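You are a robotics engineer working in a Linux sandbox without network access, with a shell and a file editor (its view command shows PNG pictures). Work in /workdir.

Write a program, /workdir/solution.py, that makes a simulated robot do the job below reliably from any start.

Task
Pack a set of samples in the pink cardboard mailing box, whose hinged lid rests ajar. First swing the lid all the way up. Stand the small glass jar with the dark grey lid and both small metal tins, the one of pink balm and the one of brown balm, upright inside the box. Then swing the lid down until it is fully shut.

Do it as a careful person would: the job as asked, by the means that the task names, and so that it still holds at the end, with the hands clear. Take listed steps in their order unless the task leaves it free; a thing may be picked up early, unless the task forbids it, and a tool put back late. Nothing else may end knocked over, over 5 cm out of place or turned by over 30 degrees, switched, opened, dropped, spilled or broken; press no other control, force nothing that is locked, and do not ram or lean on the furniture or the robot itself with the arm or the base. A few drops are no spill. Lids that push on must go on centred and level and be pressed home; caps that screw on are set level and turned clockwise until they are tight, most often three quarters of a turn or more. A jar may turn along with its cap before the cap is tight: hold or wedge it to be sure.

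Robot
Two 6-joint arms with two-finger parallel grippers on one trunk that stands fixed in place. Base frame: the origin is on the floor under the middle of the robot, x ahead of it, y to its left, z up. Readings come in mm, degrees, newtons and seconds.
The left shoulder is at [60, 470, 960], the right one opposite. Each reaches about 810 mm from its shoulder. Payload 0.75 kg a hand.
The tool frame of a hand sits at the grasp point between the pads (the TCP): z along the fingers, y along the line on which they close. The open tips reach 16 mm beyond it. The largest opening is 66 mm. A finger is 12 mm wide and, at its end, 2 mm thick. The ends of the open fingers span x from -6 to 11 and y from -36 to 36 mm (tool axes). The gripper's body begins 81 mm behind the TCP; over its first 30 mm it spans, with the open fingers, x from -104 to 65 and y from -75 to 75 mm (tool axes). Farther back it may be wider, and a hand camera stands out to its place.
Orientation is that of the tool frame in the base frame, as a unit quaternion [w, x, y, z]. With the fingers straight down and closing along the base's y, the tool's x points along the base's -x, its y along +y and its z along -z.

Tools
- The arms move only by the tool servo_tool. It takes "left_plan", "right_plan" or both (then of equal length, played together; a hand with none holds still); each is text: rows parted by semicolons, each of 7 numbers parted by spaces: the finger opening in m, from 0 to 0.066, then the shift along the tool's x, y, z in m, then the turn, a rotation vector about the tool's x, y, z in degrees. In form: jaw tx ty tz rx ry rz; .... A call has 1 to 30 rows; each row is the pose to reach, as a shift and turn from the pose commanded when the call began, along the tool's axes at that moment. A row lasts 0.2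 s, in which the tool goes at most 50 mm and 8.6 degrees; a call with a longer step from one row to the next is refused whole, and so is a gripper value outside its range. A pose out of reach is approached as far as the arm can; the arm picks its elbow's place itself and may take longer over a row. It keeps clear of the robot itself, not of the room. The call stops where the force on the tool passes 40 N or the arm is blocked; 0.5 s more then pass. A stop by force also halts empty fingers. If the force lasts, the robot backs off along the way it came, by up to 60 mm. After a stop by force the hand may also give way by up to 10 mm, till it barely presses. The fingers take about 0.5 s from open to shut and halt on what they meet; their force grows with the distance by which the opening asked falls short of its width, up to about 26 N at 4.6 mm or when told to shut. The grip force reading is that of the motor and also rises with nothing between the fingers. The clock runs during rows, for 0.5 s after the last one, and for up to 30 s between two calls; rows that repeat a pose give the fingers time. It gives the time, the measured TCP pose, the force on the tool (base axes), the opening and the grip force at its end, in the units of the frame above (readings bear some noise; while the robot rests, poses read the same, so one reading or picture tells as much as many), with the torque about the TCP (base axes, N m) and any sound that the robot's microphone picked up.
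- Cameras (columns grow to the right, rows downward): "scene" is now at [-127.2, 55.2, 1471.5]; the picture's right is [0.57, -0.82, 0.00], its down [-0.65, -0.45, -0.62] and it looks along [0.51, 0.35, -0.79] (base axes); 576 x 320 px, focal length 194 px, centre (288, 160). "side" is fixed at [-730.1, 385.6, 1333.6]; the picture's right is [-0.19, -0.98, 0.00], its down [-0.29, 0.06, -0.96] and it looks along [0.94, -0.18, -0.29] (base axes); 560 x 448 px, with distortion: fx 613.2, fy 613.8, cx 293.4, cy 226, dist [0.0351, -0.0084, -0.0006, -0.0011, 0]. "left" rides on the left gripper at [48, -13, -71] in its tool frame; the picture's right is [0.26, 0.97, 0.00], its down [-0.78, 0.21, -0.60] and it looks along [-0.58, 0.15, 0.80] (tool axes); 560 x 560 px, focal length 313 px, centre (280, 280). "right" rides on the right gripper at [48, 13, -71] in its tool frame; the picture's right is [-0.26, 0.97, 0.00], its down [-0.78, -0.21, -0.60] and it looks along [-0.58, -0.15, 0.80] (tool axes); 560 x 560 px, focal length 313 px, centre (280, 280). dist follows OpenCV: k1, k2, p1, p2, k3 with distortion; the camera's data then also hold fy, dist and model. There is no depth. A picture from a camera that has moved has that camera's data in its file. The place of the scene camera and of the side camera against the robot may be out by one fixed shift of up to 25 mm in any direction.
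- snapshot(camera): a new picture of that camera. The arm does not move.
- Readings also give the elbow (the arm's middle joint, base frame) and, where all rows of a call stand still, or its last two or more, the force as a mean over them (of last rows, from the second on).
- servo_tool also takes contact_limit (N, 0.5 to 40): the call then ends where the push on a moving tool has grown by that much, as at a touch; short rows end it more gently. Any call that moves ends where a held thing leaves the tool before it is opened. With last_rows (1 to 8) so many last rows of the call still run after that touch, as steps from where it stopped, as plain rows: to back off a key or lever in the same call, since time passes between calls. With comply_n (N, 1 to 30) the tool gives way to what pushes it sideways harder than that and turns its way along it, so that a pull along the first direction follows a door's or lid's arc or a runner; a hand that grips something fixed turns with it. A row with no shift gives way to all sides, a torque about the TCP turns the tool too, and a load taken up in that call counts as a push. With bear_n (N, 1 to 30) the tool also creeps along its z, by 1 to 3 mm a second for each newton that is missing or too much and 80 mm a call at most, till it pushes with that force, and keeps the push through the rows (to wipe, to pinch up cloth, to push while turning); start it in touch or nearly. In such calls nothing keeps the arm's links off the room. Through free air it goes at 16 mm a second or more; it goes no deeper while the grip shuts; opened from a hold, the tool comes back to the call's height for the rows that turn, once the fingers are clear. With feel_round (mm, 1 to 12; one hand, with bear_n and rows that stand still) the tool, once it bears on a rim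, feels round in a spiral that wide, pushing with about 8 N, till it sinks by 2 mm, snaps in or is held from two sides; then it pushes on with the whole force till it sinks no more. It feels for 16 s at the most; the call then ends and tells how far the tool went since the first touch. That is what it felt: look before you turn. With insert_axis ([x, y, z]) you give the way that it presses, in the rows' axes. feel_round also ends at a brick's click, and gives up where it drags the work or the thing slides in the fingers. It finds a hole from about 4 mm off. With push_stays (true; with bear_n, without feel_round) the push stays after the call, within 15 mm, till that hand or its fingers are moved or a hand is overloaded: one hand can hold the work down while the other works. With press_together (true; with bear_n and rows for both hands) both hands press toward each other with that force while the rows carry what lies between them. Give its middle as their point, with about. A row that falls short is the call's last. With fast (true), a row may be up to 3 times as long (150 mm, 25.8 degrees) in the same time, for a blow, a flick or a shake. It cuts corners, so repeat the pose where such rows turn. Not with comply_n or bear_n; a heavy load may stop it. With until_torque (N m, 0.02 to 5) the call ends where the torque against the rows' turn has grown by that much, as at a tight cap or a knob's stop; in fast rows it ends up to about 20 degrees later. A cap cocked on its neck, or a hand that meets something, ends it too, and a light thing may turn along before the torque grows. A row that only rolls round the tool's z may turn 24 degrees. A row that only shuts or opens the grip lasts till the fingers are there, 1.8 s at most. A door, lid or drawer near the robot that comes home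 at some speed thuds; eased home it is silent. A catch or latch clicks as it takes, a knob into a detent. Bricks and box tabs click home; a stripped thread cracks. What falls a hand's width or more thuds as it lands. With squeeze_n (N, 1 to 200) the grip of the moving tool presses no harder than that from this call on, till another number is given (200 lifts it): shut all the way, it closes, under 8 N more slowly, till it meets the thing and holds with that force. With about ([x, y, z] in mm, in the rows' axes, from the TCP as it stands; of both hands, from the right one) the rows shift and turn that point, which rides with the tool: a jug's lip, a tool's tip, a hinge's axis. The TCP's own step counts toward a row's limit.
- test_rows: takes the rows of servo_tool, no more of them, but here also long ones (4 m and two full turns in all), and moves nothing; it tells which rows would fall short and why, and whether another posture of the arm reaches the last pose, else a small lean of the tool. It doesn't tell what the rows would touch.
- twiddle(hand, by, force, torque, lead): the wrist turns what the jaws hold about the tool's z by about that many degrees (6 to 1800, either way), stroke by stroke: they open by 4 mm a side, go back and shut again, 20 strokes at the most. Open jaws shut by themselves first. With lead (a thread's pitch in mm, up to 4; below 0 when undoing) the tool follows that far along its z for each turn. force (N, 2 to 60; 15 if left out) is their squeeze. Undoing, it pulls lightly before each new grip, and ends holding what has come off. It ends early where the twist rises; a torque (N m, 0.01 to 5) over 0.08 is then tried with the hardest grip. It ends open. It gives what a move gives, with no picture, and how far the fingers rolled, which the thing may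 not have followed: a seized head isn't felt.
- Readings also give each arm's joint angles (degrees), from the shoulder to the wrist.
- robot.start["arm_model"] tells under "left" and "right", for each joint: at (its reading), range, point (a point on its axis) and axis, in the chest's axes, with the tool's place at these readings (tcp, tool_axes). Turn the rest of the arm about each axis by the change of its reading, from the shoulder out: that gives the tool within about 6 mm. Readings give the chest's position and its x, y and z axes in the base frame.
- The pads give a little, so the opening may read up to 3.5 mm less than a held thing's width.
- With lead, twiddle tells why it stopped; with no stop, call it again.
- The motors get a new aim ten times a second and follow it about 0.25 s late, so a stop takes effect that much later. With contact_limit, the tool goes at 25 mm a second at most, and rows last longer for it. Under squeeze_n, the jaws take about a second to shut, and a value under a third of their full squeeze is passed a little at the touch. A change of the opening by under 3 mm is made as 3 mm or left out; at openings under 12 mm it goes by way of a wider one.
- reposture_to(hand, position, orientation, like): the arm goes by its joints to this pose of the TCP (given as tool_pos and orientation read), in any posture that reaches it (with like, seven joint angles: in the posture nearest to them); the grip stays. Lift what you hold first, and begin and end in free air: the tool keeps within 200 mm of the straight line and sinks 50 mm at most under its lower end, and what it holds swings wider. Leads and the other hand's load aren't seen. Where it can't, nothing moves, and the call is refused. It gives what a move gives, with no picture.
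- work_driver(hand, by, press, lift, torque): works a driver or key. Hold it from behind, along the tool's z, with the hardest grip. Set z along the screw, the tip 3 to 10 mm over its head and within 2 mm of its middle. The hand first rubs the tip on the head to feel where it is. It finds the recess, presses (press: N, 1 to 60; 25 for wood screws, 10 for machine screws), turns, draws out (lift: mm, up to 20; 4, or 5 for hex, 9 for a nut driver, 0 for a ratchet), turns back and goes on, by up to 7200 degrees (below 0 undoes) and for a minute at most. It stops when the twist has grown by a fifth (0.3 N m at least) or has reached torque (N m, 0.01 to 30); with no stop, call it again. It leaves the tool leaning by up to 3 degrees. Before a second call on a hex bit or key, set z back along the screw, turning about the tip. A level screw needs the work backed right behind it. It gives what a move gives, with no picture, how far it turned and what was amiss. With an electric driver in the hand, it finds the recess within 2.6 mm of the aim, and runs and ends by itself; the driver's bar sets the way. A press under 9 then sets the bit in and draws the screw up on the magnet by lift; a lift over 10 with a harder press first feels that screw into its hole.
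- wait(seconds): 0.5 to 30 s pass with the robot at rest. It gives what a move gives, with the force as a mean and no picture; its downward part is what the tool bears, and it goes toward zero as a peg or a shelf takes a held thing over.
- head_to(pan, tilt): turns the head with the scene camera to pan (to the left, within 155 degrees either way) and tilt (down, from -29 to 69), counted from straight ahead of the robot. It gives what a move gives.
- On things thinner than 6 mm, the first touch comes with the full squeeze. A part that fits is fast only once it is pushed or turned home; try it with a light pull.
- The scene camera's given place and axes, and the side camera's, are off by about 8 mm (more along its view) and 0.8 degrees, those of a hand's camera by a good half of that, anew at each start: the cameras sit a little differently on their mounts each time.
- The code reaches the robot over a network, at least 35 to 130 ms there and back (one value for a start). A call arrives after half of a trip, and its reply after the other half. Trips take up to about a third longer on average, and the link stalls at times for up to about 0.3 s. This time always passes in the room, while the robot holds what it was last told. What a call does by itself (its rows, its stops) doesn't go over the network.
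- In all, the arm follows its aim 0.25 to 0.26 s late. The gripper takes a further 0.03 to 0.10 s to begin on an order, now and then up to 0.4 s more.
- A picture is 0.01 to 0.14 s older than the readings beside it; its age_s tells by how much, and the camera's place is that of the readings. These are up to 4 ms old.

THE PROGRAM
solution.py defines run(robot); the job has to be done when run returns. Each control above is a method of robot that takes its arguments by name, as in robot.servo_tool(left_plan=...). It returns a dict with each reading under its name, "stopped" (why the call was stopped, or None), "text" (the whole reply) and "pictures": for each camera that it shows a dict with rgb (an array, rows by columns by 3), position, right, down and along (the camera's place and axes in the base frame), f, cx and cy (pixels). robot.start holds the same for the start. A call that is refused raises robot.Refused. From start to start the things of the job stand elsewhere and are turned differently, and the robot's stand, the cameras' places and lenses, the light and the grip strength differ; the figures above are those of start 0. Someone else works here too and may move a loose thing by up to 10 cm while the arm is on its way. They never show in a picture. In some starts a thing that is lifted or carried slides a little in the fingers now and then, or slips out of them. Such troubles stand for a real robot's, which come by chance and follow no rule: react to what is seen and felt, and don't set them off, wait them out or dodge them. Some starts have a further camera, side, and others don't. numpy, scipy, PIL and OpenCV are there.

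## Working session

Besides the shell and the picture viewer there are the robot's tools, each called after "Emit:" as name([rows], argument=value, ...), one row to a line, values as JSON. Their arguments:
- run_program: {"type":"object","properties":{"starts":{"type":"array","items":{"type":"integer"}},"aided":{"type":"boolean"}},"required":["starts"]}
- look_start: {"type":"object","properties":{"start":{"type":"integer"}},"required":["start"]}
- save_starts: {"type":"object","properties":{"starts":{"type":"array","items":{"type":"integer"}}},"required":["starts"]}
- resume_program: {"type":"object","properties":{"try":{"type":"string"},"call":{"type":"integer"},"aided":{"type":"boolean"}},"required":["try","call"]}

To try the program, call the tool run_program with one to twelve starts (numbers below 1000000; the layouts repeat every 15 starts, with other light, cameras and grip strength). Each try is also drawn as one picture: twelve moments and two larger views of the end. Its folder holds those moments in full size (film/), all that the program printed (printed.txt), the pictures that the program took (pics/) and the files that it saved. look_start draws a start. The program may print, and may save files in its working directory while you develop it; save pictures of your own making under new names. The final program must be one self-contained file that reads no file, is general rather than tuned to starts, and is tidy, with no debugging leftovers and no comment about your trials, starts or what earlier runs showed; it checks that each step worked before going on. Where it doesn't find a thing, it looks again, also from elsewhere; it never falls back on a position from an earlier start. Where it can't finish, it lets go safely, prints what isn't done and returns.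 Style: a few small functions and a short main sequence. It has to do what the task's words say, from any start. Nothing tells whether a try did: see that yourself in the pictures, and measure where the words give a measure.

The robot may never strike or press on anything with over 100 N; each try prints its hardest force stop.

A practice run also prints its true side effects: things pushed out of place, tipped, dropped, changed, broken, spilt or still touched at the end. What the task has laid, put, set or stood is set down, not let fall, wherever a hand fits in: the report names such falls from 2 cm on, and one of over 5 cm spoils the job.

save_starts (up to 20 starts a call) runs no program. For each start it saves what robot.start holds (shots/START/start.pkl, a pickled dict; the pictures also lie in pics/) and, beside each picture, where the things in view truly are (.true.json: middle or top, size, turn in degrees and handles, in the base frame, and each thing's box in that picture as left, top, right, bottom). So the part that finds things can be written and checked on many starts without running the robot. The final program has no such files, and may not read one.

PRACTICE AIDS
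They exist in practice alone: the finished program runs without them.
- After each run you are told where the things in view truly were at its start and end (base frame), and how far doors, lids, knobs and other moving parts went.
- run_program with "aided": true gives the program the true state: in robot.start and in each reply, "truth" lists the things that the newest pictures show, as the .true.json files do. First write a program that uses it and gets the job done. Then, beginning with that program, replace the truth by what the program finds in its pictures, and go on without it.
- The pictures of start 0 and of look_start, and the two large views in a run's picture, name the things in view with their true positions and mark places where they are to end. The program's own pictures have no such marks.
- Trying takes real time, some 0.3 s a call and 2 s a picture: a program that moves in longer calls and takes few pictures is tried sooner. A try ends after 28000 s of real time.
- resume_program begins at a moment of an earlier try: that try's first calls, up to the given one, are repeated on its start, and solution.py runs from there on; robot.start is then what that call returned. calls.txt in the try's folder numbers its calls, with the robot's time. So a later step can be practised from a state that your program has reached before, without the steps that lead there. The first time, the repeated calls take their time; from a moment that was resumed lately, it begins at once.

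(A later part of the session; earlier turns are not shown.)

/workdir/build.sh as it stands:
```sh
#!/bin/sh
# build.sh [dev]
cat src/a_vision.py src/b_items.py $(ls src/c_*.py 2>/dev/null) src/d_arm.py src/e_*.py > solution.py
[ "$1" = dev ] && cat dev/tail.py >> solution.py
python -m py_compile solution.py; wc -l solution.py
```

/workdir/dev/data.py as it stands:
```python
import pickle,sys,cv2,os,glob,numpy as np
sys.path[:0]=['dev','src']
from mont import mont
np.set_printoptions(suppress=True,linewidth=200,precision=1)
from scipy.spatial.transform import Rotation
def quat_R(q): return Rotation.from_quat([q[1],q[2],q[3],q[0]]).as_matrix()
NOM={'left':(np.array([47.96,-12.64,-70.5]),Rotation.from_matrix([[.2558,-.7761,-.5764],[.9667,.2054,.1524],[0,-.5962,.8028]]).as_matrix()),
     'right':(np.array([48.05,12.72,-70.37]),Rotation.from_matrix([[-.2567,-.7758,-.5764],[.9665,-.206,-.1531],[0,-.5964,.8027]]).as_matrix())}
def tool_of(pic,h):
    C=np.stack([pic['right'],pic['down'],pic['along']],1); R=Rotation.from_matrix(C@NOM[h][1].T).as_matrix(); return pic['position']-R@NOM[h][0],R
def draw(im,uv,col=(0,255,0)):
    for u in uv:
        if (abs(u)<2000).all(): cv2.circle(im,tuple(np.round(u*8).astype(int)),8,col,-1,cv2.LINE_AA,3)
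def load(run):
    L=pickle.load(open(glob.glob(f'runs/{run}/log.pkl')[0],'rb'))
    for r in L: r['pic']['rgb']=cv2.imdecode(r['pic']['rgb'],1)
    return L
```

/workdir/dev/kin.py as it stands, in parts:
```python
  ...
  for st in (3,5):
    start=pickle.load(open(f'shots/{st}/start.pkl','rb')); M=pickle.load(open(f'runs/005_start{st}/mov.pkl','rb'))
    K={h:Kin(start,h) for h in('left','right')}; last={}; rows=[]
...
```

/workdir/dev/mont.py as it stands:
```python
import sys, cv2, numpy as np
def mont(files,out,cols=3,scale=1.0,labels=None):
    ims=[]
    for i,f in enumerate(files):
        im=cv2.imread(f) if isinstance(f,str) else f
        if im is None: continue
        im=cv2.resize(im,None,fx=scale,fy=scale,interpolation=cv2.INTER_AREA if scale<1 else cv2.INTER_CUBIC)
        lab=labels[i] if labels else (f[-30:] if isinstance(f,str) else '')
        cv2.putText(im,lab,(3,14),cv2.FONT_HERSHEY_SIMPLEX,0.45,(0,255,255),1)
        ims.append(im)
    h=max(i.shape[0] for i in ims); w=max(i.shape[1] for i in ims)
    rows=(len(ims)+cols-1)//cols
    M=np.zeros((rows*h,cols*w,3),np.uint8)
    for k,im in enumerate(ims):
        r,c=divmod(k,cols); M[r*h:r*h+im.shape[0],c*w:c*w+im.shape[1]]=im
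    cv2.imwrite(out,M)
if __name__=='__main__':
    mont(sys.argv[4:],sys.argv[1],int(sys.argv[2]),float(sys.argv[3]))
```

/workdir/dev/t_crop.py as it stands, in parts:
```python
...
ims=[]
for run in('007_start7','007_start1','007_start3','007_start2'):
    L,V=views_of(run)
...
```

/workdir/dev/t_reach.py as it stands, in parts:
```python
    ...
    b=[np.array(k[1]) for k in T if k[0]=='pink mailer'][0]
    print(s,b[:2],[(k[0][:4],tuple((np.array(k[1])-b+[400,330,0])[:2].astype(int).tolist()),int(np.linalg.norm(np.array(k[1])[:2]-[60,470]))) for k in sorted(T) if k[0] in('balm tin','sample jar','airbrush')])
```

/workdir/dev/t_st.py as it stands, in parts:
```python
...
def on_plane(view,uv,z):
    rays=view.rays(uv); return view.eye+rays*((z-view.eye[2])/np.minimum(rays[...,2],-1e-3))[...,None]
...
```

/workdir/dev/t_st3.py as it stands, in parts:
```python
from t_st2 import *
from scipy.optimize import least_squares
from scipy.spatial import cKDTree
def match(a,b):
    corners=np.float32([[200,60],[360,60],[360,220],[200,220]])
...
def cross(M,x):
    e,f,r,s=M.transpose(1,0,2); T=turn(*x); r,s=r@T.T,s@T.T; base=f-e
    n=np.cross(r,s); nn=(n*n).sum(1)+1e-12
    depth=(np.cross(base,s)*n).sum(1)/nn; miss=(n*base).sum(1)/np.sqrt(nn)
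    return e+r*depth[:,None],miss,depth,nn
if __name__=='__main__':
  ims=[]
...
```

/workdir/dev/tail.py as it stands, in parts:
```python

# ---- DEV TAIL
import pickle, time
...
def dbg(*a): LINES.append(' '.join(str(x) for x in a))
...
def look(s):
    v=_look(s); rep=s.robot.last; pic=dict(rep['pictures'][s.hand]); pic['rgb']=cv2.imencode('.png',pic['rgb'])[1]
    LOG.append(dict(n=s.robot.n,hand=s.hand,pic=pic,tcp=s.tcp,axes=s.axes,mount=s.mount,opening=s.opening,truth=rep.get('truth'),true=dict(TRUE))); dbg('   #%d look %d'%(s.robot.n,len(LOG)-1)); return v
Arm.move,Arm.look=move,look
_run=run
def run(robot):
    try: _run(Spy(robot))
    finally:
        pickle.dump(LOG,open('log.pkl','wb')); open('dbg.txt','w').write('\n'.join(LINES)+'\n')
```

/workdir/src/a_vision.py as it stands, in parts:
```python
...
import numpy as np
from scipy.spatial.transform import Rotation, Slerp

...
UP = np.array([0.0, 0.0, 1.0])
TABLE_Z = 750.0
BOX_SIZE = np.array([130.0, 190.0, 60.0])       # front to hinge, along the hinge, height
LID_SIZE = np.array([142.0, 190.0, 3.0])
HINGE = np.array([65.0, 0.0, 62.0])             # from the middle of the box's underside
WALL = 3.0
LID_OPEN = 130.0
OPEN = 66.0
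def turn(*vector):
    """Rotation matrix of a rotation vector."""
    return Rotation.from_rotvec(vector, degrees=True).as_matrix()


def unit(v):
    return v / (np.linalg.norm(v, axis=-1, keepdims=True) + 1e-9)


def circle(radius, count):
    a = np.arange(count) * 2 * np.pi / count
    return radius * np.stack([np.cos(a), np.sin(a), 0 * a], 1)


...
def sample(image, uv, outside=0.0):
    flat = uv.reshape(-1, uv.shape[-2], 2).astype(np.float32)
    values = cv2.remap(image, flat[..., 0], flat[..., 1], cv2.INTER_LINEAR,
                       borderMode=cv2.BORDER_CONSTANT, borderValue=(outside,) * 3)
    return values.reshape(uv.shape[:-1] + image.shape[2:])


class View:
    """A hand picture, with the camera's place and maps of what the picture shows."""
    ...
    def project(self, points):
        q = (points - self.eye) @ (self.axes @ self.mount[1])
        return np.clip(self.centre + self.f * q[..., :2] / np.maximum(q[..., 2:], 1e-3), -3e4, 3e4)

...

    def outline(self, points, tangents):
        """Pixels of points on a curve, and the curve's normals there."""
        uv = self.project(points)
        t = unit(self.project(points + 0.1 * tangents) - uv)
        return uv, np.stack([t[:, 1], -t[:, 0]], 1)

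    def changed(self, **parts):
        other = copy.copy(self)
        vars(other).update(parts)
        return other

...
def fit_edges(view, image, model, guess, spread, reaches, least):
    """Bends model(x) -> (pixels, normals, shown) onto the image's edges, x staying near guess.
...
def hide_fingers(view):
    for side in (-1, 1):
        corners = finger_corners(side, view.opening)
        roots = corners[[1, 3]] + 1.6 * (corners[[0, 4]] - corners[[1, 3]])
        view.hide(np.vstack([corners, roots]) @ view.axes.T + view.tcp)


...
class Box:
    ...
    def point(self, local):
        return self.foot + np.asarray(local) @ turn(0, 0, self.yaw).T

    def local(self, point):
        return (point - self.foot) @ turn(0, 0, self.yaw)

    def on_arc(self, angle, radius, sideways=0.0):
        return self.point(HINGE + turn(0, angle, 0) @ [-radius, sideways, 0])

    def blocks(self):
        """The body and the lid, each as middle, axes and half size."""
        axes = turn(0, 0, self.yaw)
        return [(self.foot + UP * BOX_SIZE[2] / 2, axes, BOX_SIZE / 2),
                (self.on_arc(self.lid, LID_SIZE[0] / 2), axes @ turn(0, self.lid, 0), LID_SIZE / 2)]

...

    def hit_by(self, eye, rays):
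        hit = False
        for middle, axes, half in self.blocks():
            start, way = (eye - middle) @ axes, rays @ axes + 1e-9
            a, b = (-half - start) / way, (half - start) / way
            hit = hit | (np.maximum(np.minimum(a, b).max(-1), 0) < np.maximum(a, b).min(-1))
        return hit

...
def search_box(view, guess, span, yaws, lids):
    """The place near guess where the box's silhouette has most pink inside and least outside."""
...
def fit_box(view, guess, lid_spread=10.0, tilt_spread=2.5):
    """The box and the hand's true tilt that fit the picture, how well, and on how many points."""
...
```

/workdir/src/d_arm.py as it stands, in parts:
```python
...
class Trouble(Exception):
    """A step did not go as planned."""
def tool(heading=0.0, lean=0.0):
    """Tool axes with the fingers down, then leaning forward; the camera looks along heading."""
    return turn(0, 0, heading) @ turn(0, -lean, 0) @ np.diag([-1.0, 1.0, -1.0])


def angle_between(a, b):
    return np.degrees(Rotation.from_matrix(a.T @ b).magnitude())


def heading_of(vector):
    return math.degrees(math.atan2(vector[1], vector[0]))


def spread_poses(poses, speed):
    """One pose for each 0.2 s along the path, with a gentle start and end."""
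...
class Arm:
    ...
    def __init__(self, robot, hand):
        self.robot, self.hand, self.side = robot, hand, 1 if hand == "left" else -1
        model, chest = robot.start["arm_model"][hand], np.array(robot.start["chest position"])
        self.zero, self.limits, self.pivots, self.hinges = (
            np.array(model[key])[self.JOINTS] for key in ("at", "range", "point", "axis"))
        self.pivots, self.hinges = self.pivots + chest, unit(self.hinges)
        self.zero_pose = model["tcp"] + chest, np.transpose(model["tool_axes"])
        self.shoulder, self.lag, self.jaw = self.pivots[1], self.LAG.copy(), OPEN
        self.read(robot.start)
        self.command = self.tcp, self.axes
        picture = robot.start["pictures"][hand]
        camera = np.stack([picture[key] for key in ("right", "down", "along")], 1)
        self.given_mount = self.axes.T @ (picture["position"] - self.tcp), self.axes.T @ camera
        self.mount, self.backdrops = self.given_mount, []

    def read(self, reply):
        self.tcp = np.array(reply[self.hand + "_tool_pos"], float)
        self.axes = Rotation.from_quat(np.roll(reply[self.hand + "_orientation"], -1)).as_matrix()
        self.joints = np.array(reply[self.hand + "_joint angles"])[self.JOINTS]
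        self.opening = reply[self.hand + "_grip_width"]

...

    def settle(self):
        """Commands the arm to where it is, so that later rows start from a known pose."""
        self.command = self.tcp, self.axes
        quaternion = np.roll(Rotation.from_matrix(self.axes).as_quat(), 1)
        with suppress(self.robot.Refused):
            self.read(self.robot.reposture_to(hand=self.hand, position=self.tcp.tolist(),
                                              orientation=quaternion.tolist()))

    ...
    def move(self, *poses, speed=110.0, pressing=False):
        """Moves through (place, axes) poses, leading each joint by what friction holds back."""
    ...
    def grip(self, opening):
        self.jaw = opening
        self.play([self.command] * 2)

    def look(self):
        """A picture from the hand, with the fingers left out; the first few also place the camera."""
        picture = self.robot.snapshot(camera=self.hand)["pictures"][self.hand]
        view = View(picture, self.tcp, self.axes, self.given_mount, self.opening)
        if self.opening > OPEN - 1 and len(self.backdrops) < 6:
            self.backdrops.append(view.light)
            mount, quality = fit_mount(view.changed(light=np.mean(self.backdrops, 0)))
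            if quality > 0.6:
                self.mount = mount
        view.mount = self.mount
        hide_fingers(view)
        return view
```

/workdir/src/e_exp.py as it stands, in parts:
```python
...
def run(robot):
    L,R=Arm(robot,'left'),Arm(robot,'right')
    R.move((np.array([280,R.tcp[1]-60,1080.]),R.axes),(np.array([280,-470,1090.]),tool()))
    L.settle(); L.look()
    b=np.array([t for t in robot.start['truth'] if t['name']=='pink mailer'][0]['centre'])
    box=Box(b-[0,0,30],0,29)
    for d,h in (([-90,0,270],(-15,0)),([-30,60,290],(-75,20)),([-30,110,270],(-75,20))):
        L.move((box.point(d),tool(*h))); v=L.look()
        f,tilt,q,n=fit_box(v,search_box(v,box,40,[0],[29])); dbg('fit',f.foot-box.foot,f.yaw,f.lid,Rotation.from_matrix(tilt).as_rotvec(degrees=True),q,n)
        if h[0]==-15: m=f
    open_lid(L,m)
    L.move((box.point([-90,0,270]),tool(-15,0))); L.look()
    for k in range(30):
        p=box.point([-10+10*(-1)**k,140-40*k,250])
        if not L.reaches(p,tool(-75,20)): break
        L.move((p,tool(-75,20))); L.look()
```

View /workdir/dev/m1.png

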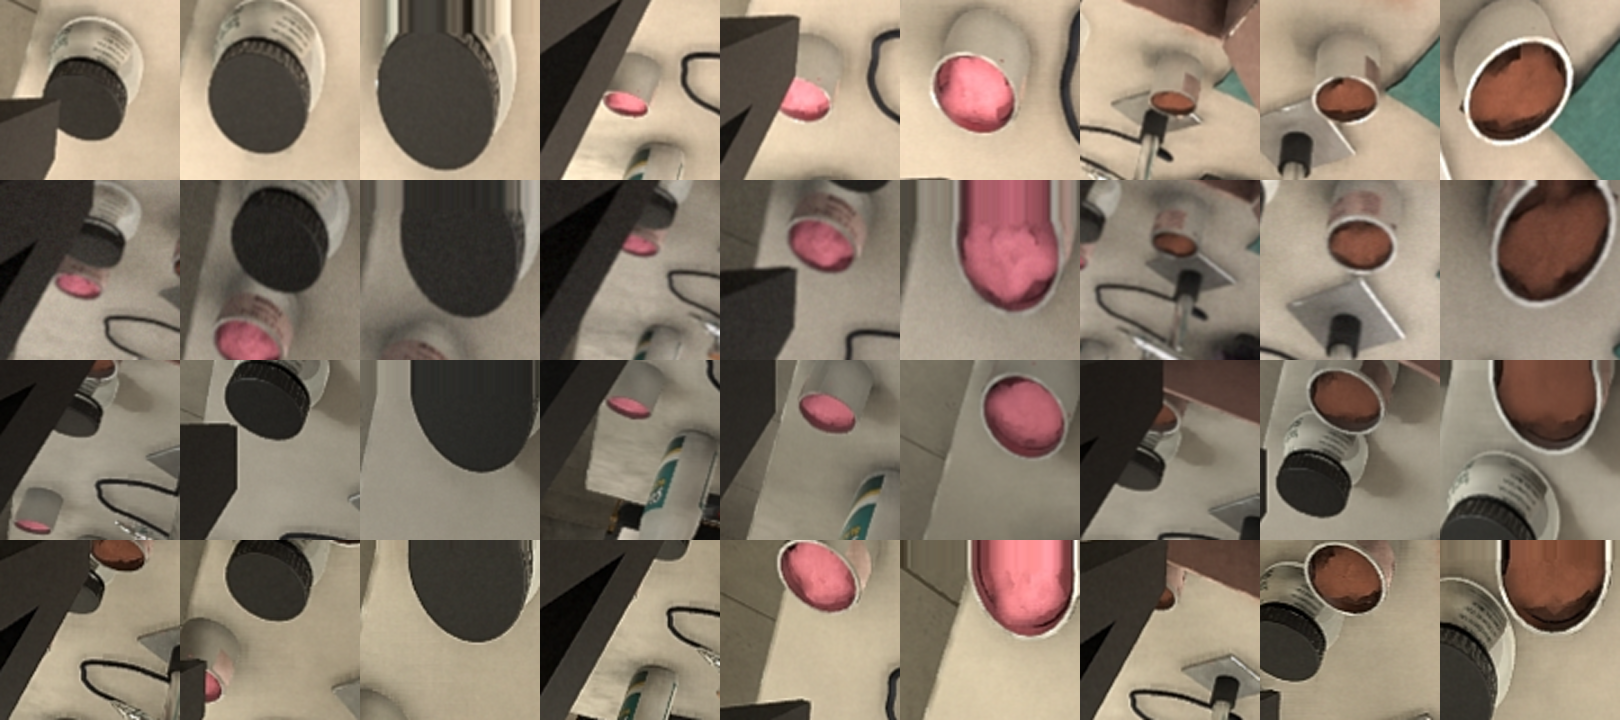

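```bash
cd /workdir; python - <<'E'
s=open('src/a_vision.py').read()
s=s.replace("from scipy.spatial.transform","from scipy.optimize import least_squares\nfrom scipy.spatial import cKDTree\nfrom scipy.spatial.transform")
s=s.replace('''    def outline(self, points, tangents):''','''    def on_plane(self, uv, height):
        """The points at this height that the pixels show."""
        rays = self.rays(uv)
        return self.eye + rays * (height - self.eye[2]) / np.minimum(rays[..., 2:], -0.01)

    def outline(self, points, tangents):''',1)
open('src/a_vision.py','w').write(s)
E
cat > src/b_items.py <<'E'


# ---------------------------------------------------------------- the samples

@dataclass(frozen=True)
class Sample:
    name: str
    radius: float
    height: float
    face: float             # radius of the dark circle on top: the lid, or the tin's mouth
    skirt: float            # how far that dark part runs down the side
    red: tuple              # ranges of that part's colour
    yellow: tuple

    def has_colour(self, view, points):
        red, yellow = (np.median(sample(hue, view.project(points + DISC * self.face)), -1)
                       for hue in (view.red, view.yellow))
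        return (self.red[0] < red) & (red < self.red[1]) & (self.yellow[0] < yellow) & (yellow < self.yellow[1])

    def rim(self, top):
        return top + RING[::2] * self.radius


JAR = Sample("glass jar", 26.0, 51.0, 22.0, 12.0, (-0.15, 0.13), (-0.3, 0.2))
PINK_TIN = Sample("tin of pink balm", 21.0, 42.0, 19.0, 0.0, (0.2, 1.0), (-0.5, -0.04))
BROWN_TIN = Sample("tin of brown balm", 21.0, 42.0, 19.0, 0.0, (0.2, 1.0), (-0.04, 0.5))
SAMPLES = (JAR, PINK_TIN, BROWN_TIN)
RING = circle(1.0, 48)
DISC = np.vstack([circle(0.3, 4), circle(0.6, 7)])


def fit_face(view, thing, guess):
    """The middle of a standing sample's top near guess, how well it fits, and on how many points."""
    def model(x):
        near_side = RING @ (view.eye - x) > thing.face
        points = x + thing.face * RING - thing.skirt * near_side[:, None] * UP
        uv, normals = view.outline(points, np.cross(UP, RING))
        return uv, -normals, True

    size = thing.face * view.f / np.linalg.norm(view.eye - guess)
    reaches = np.maximum(np.round(size * np.array([0.3, 0.2, 0.12, 0.08])), 3)
    return fit_edges(view, view.light, model, guess, [20, 20, 12], reaches, 0.08)


def find_sample(view, thing, near, span):
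    """The middle of a standing sample's top within span of near; None if the view shows none."""
    ticks = np.arange(-span, span + 1, max(span / 70, 2))
    tops = near + np.stack(np.meshgrid(ticks, ticks, [0]), -1).reshape(-1, 1, 3)
    tops = tops[thing.has_colour(view, tops)]
    if not len(tops):
        return None
    inner, outer = (view.project(tops + RING[::2] * (thing.face + d)) for d in (-4, 3))
    contrast = np.clip(sample(view.light, outer) - sample(view.light, inner), -0.1, 0.4)
    score = (contrast * sample(view.clear, inner) * sample(view.clear, outer)).mean(1)
    for _ in range(3):
        guess = tops[score.argmax(), 0]
        top, quality, count = fit_face(view, thing, guess)
        if DEBUG is not None: DEBUG.append((top, quality, count, score.max()))
        if quality > 0.8 and count > 28 and abs(top[2] - near[2]) < 22 and thing.has_colour(view, top):
            return top
        score[np.linalg.norm(tops[:, 0] - guess, axis=1) < thing.face] = -1
    return None
DEBUG=None


# ---------------------------------------------------------------- what else stands on the table

def match_corners(a, b):
    """For each corner that both views show: the two eyes and the two rays to it."""
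    square = np.float32([[200, 60], [360, 60], [360, 220], [200, 220]])
    warp = cv2.getPerspectiveTransform(square, np.float32(b.project(a.on_plane(square, TABLE_Z + 60))))
    first, second = (np.uint8(np.clip(128 + 150 * (v.light - cv2.GaussianBlur(v.light, (0, 0), 12)), 0, 255))
                     for v in (a, b))
    second = cv2.warpPerspective(second, warp, first.shape[::-1], flags=cv2.INTER_LINEAR | cv2.WARP_INVERSE_MAP)
    here = cv2.goodFeaturesToTrack(first, 600, 0.01, 4, mask=cv2.erode(np.uint8(a.clear), np.ones((9, 9))))
    there = cv2.calcOpticalFlowPyrLK(first, second, here, None, winSize=(13, 13), maxLevel=2)[0]
    back, _, error = cv2.calcOpticalFlowPyrLK(second, first, there, None, winSize=(13, 13), maxLevel=2)
    here, there = here[:, 0], cv2.perspectiveTransform(there, warp)[:, 0]
    good = (np.linalg.norm(back[:, 0] - here, axis=1) < 0.7) & (sample(b.clear, there) > 0.99) & (error[:, 0] < 20)
    return np.stack(np.broadcast_arrays(a.eye, b.eye, unit(a.rays(here)), unit(b.rays(there))), 1)[good]


def cross_rays(matches, tilt):
    """Where each pair of rays meets, by how much they miss, and whether they meet nearby."""
    eye, base = matches[:, 0], matches[:, 1] - matches[:, 0]
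    first, second = matches[:, 2] @ tilt.T, matches[:, 3] @ tilt.T
    normal = np.cross(first, second)
    sine = np.linalg.norm(normal, axis=1) + 1e-9
    depth = (np.cross(base, second) * normal).sum(1) / sine ** 2
    return eye + first * depth[:, None], (normal * base).sum(1) / sine, (100 < depth) & (depth < 400) & (sine > 0.08)


def find_clutter(views):
    """Points on the things that a row of views shows, and the hand's true tilt in that row."""
    matches = np.vstack([match_corners(*pair[::way]) for pair in zip(views, views[1:]) for way in (1, -1)])
    _, miss, nearby = cross_rays(matches, np.eye(3))
    matches = matches[nearby & (np.abs(miss) < 8)]
    tilt = turn(*least_squares(lambda x: np.r_[cross_rays(matches, turn(*x))[1], x / 3], np.zeros(3),
                               loss="cauchy", f_scale=0.7).x)
    points, miss, _ = cross_rays(matches, tilt)
    points = points[np.abs(miss) < 2]
    return points[cKDTree(points).query(points, 4)[0][:, -1] < 9], tilt
E
cat > dev/t_find.py <<'E'
from data import *
import time
exec(open('src/a_vision.py').read()+open('src/b_items.py').read())
np.set_printoptions(precision=1)
def views_of(run):
    L=load(run); V=[]
    for r in L:
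        m=[q['mount'] for q in L if q['hand']==r['hand']][-1]
        v=View(r['pic'],r['tcp'],r['axes'],m,r['opening']); hide_fingers(v); V.append(v)
    return L,V
if __name__=='__main__':
  for run in('007_start7','007_start1','007_start3','007_start2'):
    L,V=views_of(run); P,tilt=find_clutter(V[9:]); T=L[-1]['true']
    tins=sorted([T['tin0'][0],T['tin1'][0]],key=lambda p:p[1]); tr={JAR:T['sample jar'][0],PINK_TIN:tins[0],BROWN_TIN:tins[1]}
    t0=time.time()
    for th in SAMPLES:
        out=[]
        for i in range(6,len(V)):
            v=V[i].changed(axes=tilt@V[i].axes); DEBUG=[]
            p=find_sample(v,th,v.on_plane(np.array([280,120.]),TABLE_Z+th.height),220)
            if p is not None: out.append('%d:%s q%.2f n%d s%.2f'%(i,(p-[*tr[th][:2],750+th.height]).round().astype(int),*DEBUG[-1][1:]))
        print(run,th.name[-10:],' | '.join(out))
    print(time.time()-t0)
E
python dev/t_find.py
```

```text
007_start7 glass jar 11:[9 6 4] q0.92 n37 s0.27 | 12:[9 5 1] q1.00 n48 s0.29 | 13:[8 4 2] q1.00 n48 s0.35 | 14:[9 4 0] q1.00 n37 s0.31
007_start7  pink balm 17:[6 2 0] q1.00 n43 s0.28 | 18:[5 3 1] q1.00 n48 s0.31
007_start7 brown balm 8:[15 -5  0] q1.00 n48 s0.40 | 9:[14 -2  3] q1.00 n48 s0.39 | 10:[15 -6 -2] q1.00 n48 s0.40 | 11:[13 -3  2] q1.00 n48 s0.40 | 12:[11 -1  2] q1.00 n48 s0.40 | 13:[10 -1  4] q1.00 n48 s0.40 | 14:[10  1  4] q1.00 n48 s0.40 | 15:[9 2 5] q1.00 n48 s0.40 | 16:[8 2 8] q1.00 n29 s0.24
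1.605320692062378
007_start1 glass jar 9:[-7  8  9] q1.00 n33 s0.20 | 10:[-5 -3  0] q1.00 n39 s0.29 | 11:[-4 -1  0] q1.00 n48 s0.28 | 12:[-3 -2  0] q1.00 n48 s0.30 | 13:[-2 -3 -2] q1.00 n48 s0.37 | 14:[-2 -5 -4] q1.00 n30 s0.28
007_start1  pink balm 11:[ -3 -10  -3] q1.00 n48 s0.29 | 12:[-3 -7 -2] q0.94 n48 s0.32 | 13:[-1 -6 -2] q1.00 n48 s0.32 | 14:[-1 -5  0] q1.00 n48 s0.35 | 15:[-1 -4 -1] q1.00 n48 s0.37 | 16:[ 0 -6 -2] q1.00 n31 s0.25
007_start1 brown balm 7:[-6 -7 -2] q1.00 n48 s0.37 | 8:[-4 -7 -2] q1.00 n48 s0.40 | 9:[-4 -7 -5] q1.00 n48 s0.40 | 10:[-3 -9 -6] q1.00 n48 s0.40 | 11:[-1 -9 -9] q1.00 n48 s0.40 | 12:[-2 -8 -9] q1.00 n48 s0.40 | 13:[ 0 -6 -8] q1.00 n48 s0.40 | 14:[-1 -5 -7] q1.00 n48 s0.40 | 15:[-1 -4 -7] q1.00 n38 s0.32
1.337846040725708
007_start3 glass jar 9:[-18   8   1] q1.00 n43 s0.20 | 10:[-17   5   0] q1.00 n44 s0.27 | 11:[-14   6  -3] q1.00 n48 s0.29 | 12:[-13   6   0] q1.00 n48 s0.31 | 13:[-12   6  -2] q1.00 n48 s0.35
007_start3  pink balm 16:[-3 -2 -6] q0.90 n39 s0.23 | 17:[-2  1 -5] q0.83 n48 s0.31 | 18:[-2  2 -3] q1.00 n48 s0.32 | 19:[-2  3 -3] q1.00 n48 s0.33
007_start3 brown balm 7:[-24  -7  -2] q0.97 n35 s0.28 | 8:[-23  -8  -5] q0.95 n41 s0.33 | 9:[-20  -1  -6] q1.00 n48 s0.40 | 10:[-19   0  -4] q1.00 n48 s0.39 | 11:[-16   3  -5] q1.00 n48 s0.40
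1.6077258586883545
007_start2 glass jar 8:[91 -3  6] q0.83 n48 s0.21 | 10:[-7 10 -1] q1.00 n48 s0.28 | 11:[-6 10 -4] q1.00 n48 s0.29 | 12:[-6  9 -3] q1.00 n48 s0.31 | 13:[-5  9 -4] q1.00 n48 s0.36
007_start2  pink balm 13:[-2  5 -9] q0.90 n48 s0.27 | 14:[-2  5 -8] q1.00 n48 s0.28 | 15:[-1  7 -7] q1.00 n48 s0.33 | 16:[-1  7 -5] q1.00 n48 s0.28
007_start2 brown balm 7:[-10   1  -5] q1.00 n32 s0.27 | 8:[ -8  -5 -10] q1.00 n39 s0.33 | 9:[ -9   0 -10] q1.00 n48 s0.40 | 10:[-9  2 -9] q1.00 n48 s0.40 | 11:[-8  5 -9] q1.00 n48 s0.39 | 12:[-8  6 -6] q1.00 n48 s0.40
1.378842830657959
```

```bash
cd /workdir; rm src/e_exp.py; python - <<'E'
s=open('src/a_vision.py').read()
s=s.replace('''    def hit_by(self, eye, rays):''','''    def surface(self):
        """Points on the inner rim and on the lid."""
        grid = np.mgrid[-1:1:23j, -1:1:33j, 1:2].reshape(3, -1).T
        (body, body_axes, body_half), (lid, lid_axes, lid_half) = self.blocks()
        rim = grid[np.abs(grid[:, :2]).max(1) > 0.999] * (body_half - [WALL, WALL, 0])
        return np.vstack([body + rim @ body_axes.T, lid + (grid[::2] * lid_half) @ lid_axes.T])

    def holds(self, point):
        return bool((np.abs(self.local(point)[:2]) < BOX_SIZE[:2] / 2 - 12).all())

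    def hit_by(self, eye, rays):''',1)
s+='''

def locate_box(view, guess):
    """The box in the view, near guess or further off, and the hand's tilt; None if it isn't there."""
    far = search_box(view, guess, 240, range(-30, 31, 10), (0, 30, 80, LID_OPEN))
    fits = [fit_box(view, search_box(view, start, 24, start.yaw + np.arange(-6, 7, 3), [start.lid]))
            for start in (guess, far)]
    box, tilt, quality, count = max(fits, key=lambda fit: (fit[2] - 0.5) * fit[3])
    dbg('box', box.foot, '%.1f %.1f q%.2f n%d' % (box.yaw, box.lid, quality, count), Rotation.from_matrix(tilt).as_rotvec(degrees=True))  # DEV
    return (box, tilt) if quality > 0.7 and count > 40 else None
'''
open('src/a_vision.py','w').write(s)
s=open('src/b_items.py').read()
s=s.replace("        if DEBUG is not None: DEBUG.append((top, quality, count, score.max()))\n","").replace("DEBUG=None\n","")
s=s.replace("quality > 0.8 and count > 28","quality > 0.85 and count > 28")
s=s.replace("turn(*x))[1], x / 3]","turn(*x))[1], x * [0.5, 10, 0.5]]")
open('src/b_items.py','w').write(s)
s=open('src/d_arm.py').read()
s=s.replace("self.mount, self.backdrops = self.given_mount, []","self.mount, self.backdrops, self.tilt = self.given_mount, [], np.eye(3)")
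s=s.replace("view = View(picture, self.tcp, self.axes, self.given_mount","view = View(picture, self.tcp, self.tilt @ self.axes, self.given_mount")
open('src/d_arm.py','w').write(s)
E
cat > src/e_job.py <<'E'


# ---------------------------------------------------------------- room for the hand

GRIP_HEIGHT = 26.0                          # where the pads hold a sample, above its foot
PAD_MIDDLE = np.array([2.0, 0.0, 0.0])      # in the tool frame
LOOK_Z = TABLE_Z + 255


@dataclass
class Scene:
    box: Box
    tops: dict              # the middle of the top of each sample that was seen standing
    clutter: np.ndarray

    def obstacles(self, but):
        """Points that fill the space under all that stands about, save one sample."""
        points = np.vstack([self.clutter, self.box.surface(),
                            *(thing.rim(top) for thing, top in self.tops.items() if thing != but)])
        points = (points[:, None] - np.arange(0, 300, 10)[:, None] * UP).reshape(-1, 3)
        return points[points[:, 2] > TABLE_Z + 15]


def hand_gap(points, pose, jaw):
    """About how far the hand, and the space behind it, stays from the points."""
    x, y, z = ((points - pose[0]) @ pose[1]).T
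    y, back = np.abs(y), 14.4 - z
    finger = [-back, jaw / 2 - y, 0.92 * (y - jaw / 2 - 2.2 - 0.43 * back), y - 75,
              x - 10 - 0.2 * back, 0.94 * (0.5 - 0.37 * back - x)]
    rail = [z + 81, y - 75, np.abs(x) - 35]
    camera = [z + 62, y - 28, x - 65, 32 - x]
    bracket = [z + 75 - 0.25 * x, y - 30, -104 - x, x]
    return min(np.max(part, 0).min() for part in (finger, rail, camera, bracket))


def sample_gap(points, thing, foot):
    """How far a sample standing on foot, and the space above it, stays from the points."""
    return np.maximum(np.linalg.norm((points - foot)[:, :2], axis=1) - thing.radius, foot[2] - points[:, 2]).min()


def grip_pose(foot, axes, back=0.0):
    """The pose that holds a sample standing on foot, or that pose drawn back along the fingers."""
    return foot + GRIP_HEIGHT * UP - axes @ (PAD_MIDDLE + [0, 0, back]), axes


def choose_pose(arm, foot, leans, yaw, jaw, obstacles):
    """The axes with most room for the hand at a sample's place, with their lean and that room."""
    near = obstacles[np.linalg.norm((obstacles - foot)[:, :2], axis=1) < 260]
    outward, options = heading_of(foot - arm.shoulder), []
    for heading in yaw + np.arange(-180, 180, 15):
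        for lean in leans:
            tcp, axes = grip_pose(foot, tool(heading, lean))
            if (abs(heading - outward) < 100 and angle_between(arm.axes, axes) < 160
                    and arm.reaches(tcp + 110 * UP, axes) and arm.reaches(tcp, axes)):
                room = hand_gap(near, (tcp, axes), jaw)
                cost = 0.2 * lean + 4 * (lean > 15) + 0.02 * abs(heading - yaw + 90)
                options.append((min(room, 22) - cost, axes, lean, room))
    return max(options, key=lambda option: option[0], default=(0, None, 0, -99))[1:]


def choose_place(arm, thing, feet, lean, yaw, obstacles):
    """The foot and axes with most room to set the sample down, early feet first; None if all are tight."""
    ranked = sorted(((min(sample_gap(obstacles, thing, foot), 12) - 0.02 * rank, rank)
                     for rank, foot in enumerate(feet)), reverse=True)
    options = []
    for score, rank in ranked[:20]:
        axes, _, room = choose_pose(arm, feet[rank], [lean], yaw, release_opening(thing), obstacles)
        if room > 3 and sample_gap(obstacles, thing, feet[rank]) > 3:
            options.append((score + min(room, 8), feet[rank], axes))
    return max(options, key=lambda option: option[0])[1:] if options else None


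def release_opening(thing):
    return min(2 * thing.radius + 16, OPEN)


def travel(arm, goal, obstacles, held=None):
    """Goes up, then across to above goal, as low as is clear for the hand and what it holds."""
    path = spread_poses([(arm.tcp, arm.axes), goal], 100)

    def clear(height):
        poses = [(np.r_[p[:2], height], axes) for p, axes in path]
        return all(hand_gap(obstacles, pose, OPEN) > 15 and
                   (not held or sample_gap(obstacles, held, pose[0] - GRIP_HEIGHT * UP) > 22) for pose in poses)

    height = next((z for z in np.arange(goal[0][2], LOOK_Z, 8) if clear(z)), LOOK_Z)
    if arm.tcp[2] < height:
        arm.move((np.r_[arm.tcp[:2], height], arm.axes), speed=70)
    if held:
        check_grip(arm, held)
    arm.move((np.r_[goal[0][:2], height], goal[1]))


def go_high(arm, tcp, axes):
    """Rises clear of everything, nearer to the shoulder where the reach asks for it, and goes to a high pose."""
    if arm.tcp[2] < TABLE_Z + 170:
        arm.move((np.r_[arm.tcp[:2], TABLE_Z + 130], arm.axes),
                 (arm.within_reach(np.r_[arm.tcp[:2], TABLE_Z + 210], arm.axes), arm.axes))
    arm.move((arm.within_reach(tcp, axes), axes), speed=150)


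# ---------------------------------------------------------------- looking

def find_box(arm, guess):
    """Measures the box from in front of it, looking from elsewhere until it shows."""
    detours = [(-25, 40), (30, -60), (0, -170), (0, 170), (120, 0), (0, -330), (120, 200), (120, -200)]
    detour = (0, 0)
    for _ in range(12):
        go_high(arm, np.r_[guess.point([-88 + detour[0], -20 + detour[1], 0])[:2], LOOK_Z + 15], tool(guess.yaw - 15))
        view = arm.look()
        found = locate_box(view, guess)
        if found and np.linalg.norm(found[0].foot - guess.foot) < 35 and np.linalg.norm(detour) < 80:
            arm.tilt = found[1] @ arm.tilt
            return found[0], view.changed(axes=found[1] @ view.axes)
        if not (found or detours):
            break
        guess, detour = (found[0], (0, 0)) if found else (guess, detours.pop(0))
    raise Trouble("the box is not to be seen")


def first_guess(arm):
    """The box as the hand sees it from where it is, else the table under the hand."""
    below = Box(np.r_[arm.tcp[:2], TABLE_Z] + [60, 0, 0], 0.0, 30.0)
    found = locate_box(arm.look(), below)
    return found[0] if found else below


def sweep(arm, start):
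    """Views of the table from start on to the right, as far as the arm reaches."""
    views, axes = [], tool(-80, 20)
    for y in np.arange(start[1], start[1] - 900, -40):
        if arm.reaches(np.r_[start[0], y, LOOK_Z], axes):
            go_high(arm, np.r_[start[0], y, LOOK_Z], axes)
            views.append(arm.look())
    return views


def spot_samples(views):
    """The top of each sample that the views show standing: of its sightings, the most central one."""
    tops = {}
    for thing in SAMPLES:
        middles = [view.on_plane(np.array([280.0, 130.0]), TABLE_Z + thing.height) for view in views]
        seen = [find_sample(view, thing, middle, 200) for view, middle in zip(views, middles)]
        seen = np.array([top for top in seen if top is not None])
        if len(seen):
            tops[thing] = seen[np.linalg.norm(seen - seen[:, None], axis=2).sum(1).argmin()]
    return tops


def survey(arm, box, packed):
    """Finds the samples and what stands about them, along further lanes while one is missing."""
    tops, clutter = dict(packed), []
    for lane in ((-15, 20), (-50, 330), (110, 330)):
        views = sweep(arm, box.foot + [*lane, 0])
        if len(views) > 2:
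            points, tilt = find_clutter(views)
            tops = spot_samples([view.changed(axes=tilt @ view.axes) for view in views]) | tops
            clutter.append(points)
        if len(tops) == len(SAMPLES):
            break
    points = np.vstack(clutter)
    own = (np.abs(box.local(points)[:, :2]) < BOX_SIZE[:2] / 2 + 20).all(1)
    for thing, top in tops.items():
        own |= (np.linalg.norm((points - top)[:, :2], axis=1) < thing.radius + 16) & (points[:, 2] < top[2] + 25)
    dbg('survey', {t.name[-10:]: p.round() for t, p in tops.items()}, len(points), Rotation.from_matrix(tilt).as_rotvec(degrees=True))  # DEV
    return Scene(box, tops, points[~own])


# ---------------------------------------------------------------- the samples' way into the box

def check_grip(arm, thing):
    if not 30 < arm.opening < 2 * thing.radius + 4:
        raise Trouble(f"the {thing.name} is not in the fingers")


def pick(arm, thing, top, axes, obstacles):
    """Closes in on the sample, looking again at each step, and grips it. Returns where it stood."""
    foot = np.r_[top[:2], TABLE_Z]
    travel(arm, grip_pose(foot, axes, 140), obstacles)
    for back, span in ((140, 28), (68, 16), (24, 10)):
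        arm.move(grip_pose(foot, axes, back), speed=70)
        top = find_sample(arm.look(), thing, foot + thing.height * UP, span)
        dbg('pick', back, None if top is None else top - foot - thing.height * UP)  # DEV
        if top is not None and np.linalg.norm((top - foot)[:2]) < 1.5 * span:
            foot = top - thing.height * UP
        elif back > 30:
            raise Trouble(f"the {thing.name} is not where it was")
    arm.move(grip_pose(foot, axes), speed=40)
    arm.grip(0)
    check_grip(arm, thing)
    return np.r_[foot[:2], arm.tcp[2] - GRIP_HEIGHT]


def set_down(arm, thing, foot, axes):
    """Lowers the held sample until it is borne, lets go and lifts the hand off it."""
    tcp = grip_pose(foot, axes)[0]
    arm.move((tcp + 32 * UP, axes), speed=60, pressing=True)
    if arm.tcp[2] > tcp[2] + 46:
        raise Trouble(f"the {thing.name} met something on its way down")
    for depth in (6, 12, 18):
        arm.move((tcp - depth * UP, axes), speed=30, pressing=True)
        if arm.tcp[2] > tcp[2] - depth + 5:
            break
    arm.move((arm.tcp, arm.axes), pressing=True)
    arm.grip(release_opening(thing))
    arm.move((arm.tcp + 70 * UP, axes), speed=50)
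    arm.jaw = OPEN


def fetch(arm, scene, thing, vacated):
    """Takes the sample into the box, or to a vacated place if it can only be gripped aslant."""
    box, obstacles, top = scene.box, scene.obstacles(but=thing), scene.tops[thing]
    axes, lean, room = choose_pose(arm, np.r_[top[:2], TABLE_Z], (0, 8, 15, 25, 35, 45), box.yaw, OPEN, obstacles)
    slots = [box.point([x, y, WALL]) for y in range(66, -67, -3) for x in (0, -10, 10)]
    inside = choose_place(arm, thing, slots, lean, box.yaw, obstacles)
    place = inside or choose_place(arm, thing, vacated, lean, box.yaw, obstacles)
    dbg('plan', thing.name, 'lean', lean, 'room %.0f' % room, 'inside', bool(inside), place and box.local(place[0]))  # DEV
    if room < 0 or not place:
        raise Trouble(f"there is no room to move the {thing.name}")
    stood = pick(arm, thing, top, axes, obstacles)
    foot = np.r_[place[0][:2], stood[2] + (WALL if inside else 0)]
    travel(arm, grip_pose(foot, place[1]), obstacles, thing)
    check_grip(arm, thing)
    arm.look()  # DEV
    set_down(arm, thing, foot, place[1])
    if inside:
        vacated.append(stood)


def pack(arm, box):
    """Brings in one sample after the other until all are seen standing in the box."""
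    vacated, failures = [], dict.fromkeys(SAMPLES, 0)
    for _ in range(12):
        box, view = find_box(arm, box)
        packed = {thing: top for thing, top in spot_samples([view]).items() if box.holds(top)}
        dbg('packed', {t.name[-10:]: box.local(p).round() for t, p in packed.items()})  # DEV
        scene = survey(arm, box, packed) if len(packed) < len(SAMPLES) else Scene(box, packed, None)
        missing = [thing for thing in SAMPLES if thing not in scene.tops or not box.holds(scene.tops[thing])]
        if not missing:
            return box
        standing = [thing for thing in missing if thing in scene.tops and failures[thing] < 5]
        if not standing:
            break
        thing = min(standing, key=lambda t: failures[t] // 2)
        try:
            fetch(arm, scene, thing, vacated)
        except Trouble as trouble:
            print("Trying again:", trouble)
            failures[thing] += 1
            arm.move((arm.tcp + 50 * UP, arm.axes))
            arm.grip(OPEN)
    raise Trouble("not standing in the box: " + ", ".join(thing.name for thing in missing))


# ---------------------------------------------------------------- the lid

def open_lid(arm, box):
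    """Slips the shut fingertips under the lid and pushes it along its arc to the stop."""
    axes = tool(box.yaw, 45)

    def fingertips(angle, radius):
        return box.on_arc(angle, radius, 10) - 16 * axes[:, 2], axes

    below = max(box.lid - 15, 14)
    arm.jaw = 0
    arm.move(fingertips(max(below, 40), 240), fingertips(below, 175))
    arm.move(fingertips(below, 120), speed=50)
    arm.move(*(fingertips(a, 120) for a in np.linspace(below, LID_OPEN + 2, 24)), speed=70, pressing=True)
    arm.move(fingertips(110, 120), fingertips(90, 190))
    arm.grip(OPEN)


def shut_lid(arm, box):
    """Straddles the lid's edge, pulls the lid over with the far finger and presses it down."""
    axes = tool(box.yaw - 90)
    while not arm.reaches(box.point(HINGE + [80, 0, 160]), axes) and axes[2, 2] < -0.95:
        axes = turn(*box.point([0, -4, 0]) - box.foot) @ axes
    finger = axes @ [0, OPEN / 2, 16]

    def far_finger(angle):
        tip = box.on_arc(angle, LID_SIZE[0]) - 24 * UP if angle > 90 else box.on_arc(angle, 118)
        return tip - finger, axes

    first = min(box.lid, LID_OPEN) + 14 * (box.lid < 100)
    above = far_finger(first)[0] + box.point([24, 0, 0]) - box.foot
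    arm.move((np.r_[above[:2], box.foot[2] + 235], axes))
    arm.move((above, axes), speed=70)
    arm.move(*(far_finger(a) for a in np.linspace(first, 15, 24)), speed=70, pressing=True)
    arm.move(far_finger(6), far_finger(-3), speed=15, pressing=True)
    arm.move((arm.tcp + 60 * UP, axes), speed=60)


def swing_lid(arm, box, swing, goal):
    """Swings the lid until it is seen at the goal angle."""
    for _ in range(4):
        swing(arm, box)
        box, _ = find_box(arm, replace(box, lid=goal))
        if abs(box.lid - goal) < 4:
            return box
    raise Trouble(f"the lid stands at {box.lid:.0f} degrees")


def park(arm):
    """Takes an arm that isn't needed to a high place ahead of its shoulder."""
    rest = arm.shoulder + [220, 0, 130]
    arm.move((np.r_[rest[0], arm.tcp[1] - 60 * (arm.tcp[1] > rest[1] + 60), rest[2] - 10], arm.axes), (rest, tool()))


def run(robot):
    arm = Arm(robot, "left")
    try:
        park(Arm(robot, "right"))
        arm.settle()
        box, _ = find_box(arm, first_guess(arm))
        box = swing_lid(arm, box, open_lid, LID_OPEN)
        box = pack(arm, box)
        swing_lid(arm, box, shut_lid, 0.0)
        print("Done")
    except Trouble as trouble:
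        print("Not done:", trouble)
E
python - <<'E'
s=open('/workdir/src/d_arm.py').read()
s=s.replace('''    def settle(self):''','''    def within_reach(self, tcp, axes):
        """The place itself, or the nearest one at its height toward the shoulder that the arm reaches."""
        inward = unit((self.shoulder - tcp) * [1, 1, 0])
        return next((tcp + d * inward for d in range(0, 500, 5) if self.reaches(tcp + d * inward, axes)), tcp)

    def settle(self):''',1)
open('/workdir/src/d_arm.py','w').write(s)
s=open('/workdir/dev/tail.py').read()
s=s.replace("axes=s.axes,mount","axes=s.axes,tilt=s.tilt,mount")
s=s.replace("_run=run\n","_run=run\nimport builtins\ndef print(*a): dbg('PRINT',*a); builtins.print(*a)\n")
open('/workdir/dev/tail.py','w').write(s)
E
./build.sh dev
cat > dev/t_plan.py <<'E'
from data import *
import time
src=open('solution.py').read(); exec(src[:src.index('# ---- DEV TAIL')]); dbg=print
from t_find import views_of
class R: pass
for run,st in(('007_start7',7),('007_start1',1),('007_start3',3),('007_start2',2)):
    r=R(); r.start=pickle.load(open(f'shots/{st}/start.pkl','rb')); A=Arm(r,'left'); A.axes=tool(-80,20)
    L=load(run); V=[]
    for q in L:
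        v=View(q['pic'],q['tcp'],q['axes'],L[-1]['mount'],q['opening']); hide_fingers(v); V.append(v)
    T=L[-1]['true']; t=time.time()
    g=locate_box(V[0],Box(np.r_[V[0].tcp[:2],750]+[60,0,0],0.,30.)); box,tilt=locate_box(V[5],replace(g[0],lid=130)); print(T['pink mailer'],time.time()-t)
    sweep=lambda arm,s:[v.changed(axes=tilt@v.axes) for v in V[9:]]
    sc=survey(A,box,{})
    for th in SAMPLES:
        t=time.time(); ob=sc.obstacles(th); ax,lean,room=choose_pose(A,np.r_[sc.tops[th][:2],750],(0,8,15,25,35,45),box.yaw,OPEN,ob)
        slots=[box.point([x,y,WALL]) for y in range(66,-67,-3) for x in (0,-10,10)]
        pl=choose_place(A,th,slots,lean,box.yaw,ob)
        print('  ',th.name,'h %.0f'%(heading_of(ax[:,1])-90),'lean',lean,'room %.0f'%room,pl and (box.local(pl[0]),round(heading_of(pl[1][:,1])-90)),len(ob),'%.1fs'%(time.time()-t))
        if pl: sc.tops[th]=pl[0]+th.height*UP
E
python dev/t_plan.py
```

```text
894 solution.py
box [410.7 308.7 745.5] 4.3 -3.2 q0.34 n121 [-1.  -0.2  0. ]Traceback (most recent call last):
  File "/workdir/dev/t_plan.py", line 12, in <module>
    g=locate_box(V[0],Box(np.r_[V[0].tcp[:2],750]+[60,0,0],0.,30.)); box,tilt=locate_box(V[5],replace(g[0],lid=130)); print(T['pink mailer'],time.time()-t)
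                                                                                                      ~^^^
TypeError: 'NoneType' object is not subscriptable
```

```bash
cd /workdir; cat > dev/t_box2.py <<'E'
from data import *
import time,json
src=open('solution.py').read(); exec(src[:src.index('# ---- DEV TAIL')]); dbg=lambda *a:None
class R: pass
ims=[]
for st in range(20):
    if st==10: continue
    r=R(); r.start=pickle.load(open(f'shots/{st}/start.pkl','rb')); A=Arm(r,'left')
    r.snapshot=lambda camera:r.start
    v=A.look(); t=time.time()
    tr=[t for f in glob.glob(f'shots/{st}/pics/*.true.json') for t in (lambda d:d if isinstance(d,list) else d['things'])(json.load(open(f))) if t['name']=='pink mailer'][0]['centre']
    guess=Box(np.r_[v.tcp[:2],750]+[60,0,0],0.,30.)
    far=search_box(v,guess,240,range(-30,31,10),(0,30,80,130))
    b,tilt,q,n=fit_box(v,search_box(v,far,24,far.yaw+np.arange(-6,7,3),[far.lid]))
    print(st,(far.foot-tr)[:2],far.yaw,far.lid,'|',(b.foot-tr)[:2],'%.0f %.0f q%.2f'%(b.yaw,b.lid,q),n,'%.1f'%(time.time()-t))
    im=cv2.cvtColor(np.uint8(np.clip(v.pink/0.2,0,1)*255*v.clear),cv2.COLOR_GRAY2BGR); uv,_,sh=b.outline(v.changed(axes=tilt@v.axes)); draw(im,uv[sh]); ims.append(im[:380])
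mont(ims,'dev/m1.png',5,0.55)
E
python dev/t_box2.py
```

```text
0 [ 10.8 -12.9] 0 0 | [  3.7 -20.3] 3 0 q0.79 123 0.2
1 [-5.7 27.6] 0 30 | [-2.8  2.4] 1 31 q0.95 101 0.1
2 [-6.7 29.2] 0 30 | [-11.3   9.4] -0 31 q0.96 163 0.1
3 [-12.4  25.4] 0 30 | [-9.4  7. ] 1 29 q0.95 118 0.1
4 [-6.2  5.5] 0 30 | [1.5 5.3] -2 28 q0.88 121 0.2
5 [9.  8.9] 0 0 | [7.6 0.5] 1 -4 q0.91 123 0.1
6 [ 0.7 -0.9] 0 30 | [-8.3  1.2] -5 30 q0.71 120 0.1
7 [ 9.2 -9. ] 0 0 | [ 11.8 -23. ] 5 -7 q0.40 119 0.1
8 [17.3  6.6] 0 0 | [ 9.2 14.9] -1 2 q0.72 95 0.1
9 [  4.3 -11.9] 0 30 | [-2.8 -0.9] 0 30 q0.97 107 0.1
11 [ -7.7 -28.9] 0 30 | [-10.2 -11.8] -3 30 q0.95 114 0.1
12 [-20.3   4.1] 0 30 | [-12.7   4.8] -2 31 q0.94 146 0.1
13 [-9.9  8. ] 0 30 | [-8.7 -0.7] -3 30 q0.91 121 0.2
14 [ -6.3 -17. ] 0 0 | [-10.3 -13.6] -2 -1 q0.54 124 0.1
15 [ -1.8 -17.1] 0 30 | [-1.5  1.1] 3 29 q0.95 103 0.1
16 [-3.  25.4] 10 0 | [0.4 8.5] 2 -3 q0.87 171 0.1
17 [-0.1 23.6] 0 30 | [-0.6  5.8] -1 29 q0.96 109 0.1
18 [ 4.9 40.8] 0 0 | [ 6.1 27.8] 1 6 q0.71 139 0.1
19 [ 3.5 11.9] 0 30 | [-6.7  3.2] -1 31 q0.90 99 0.1
```

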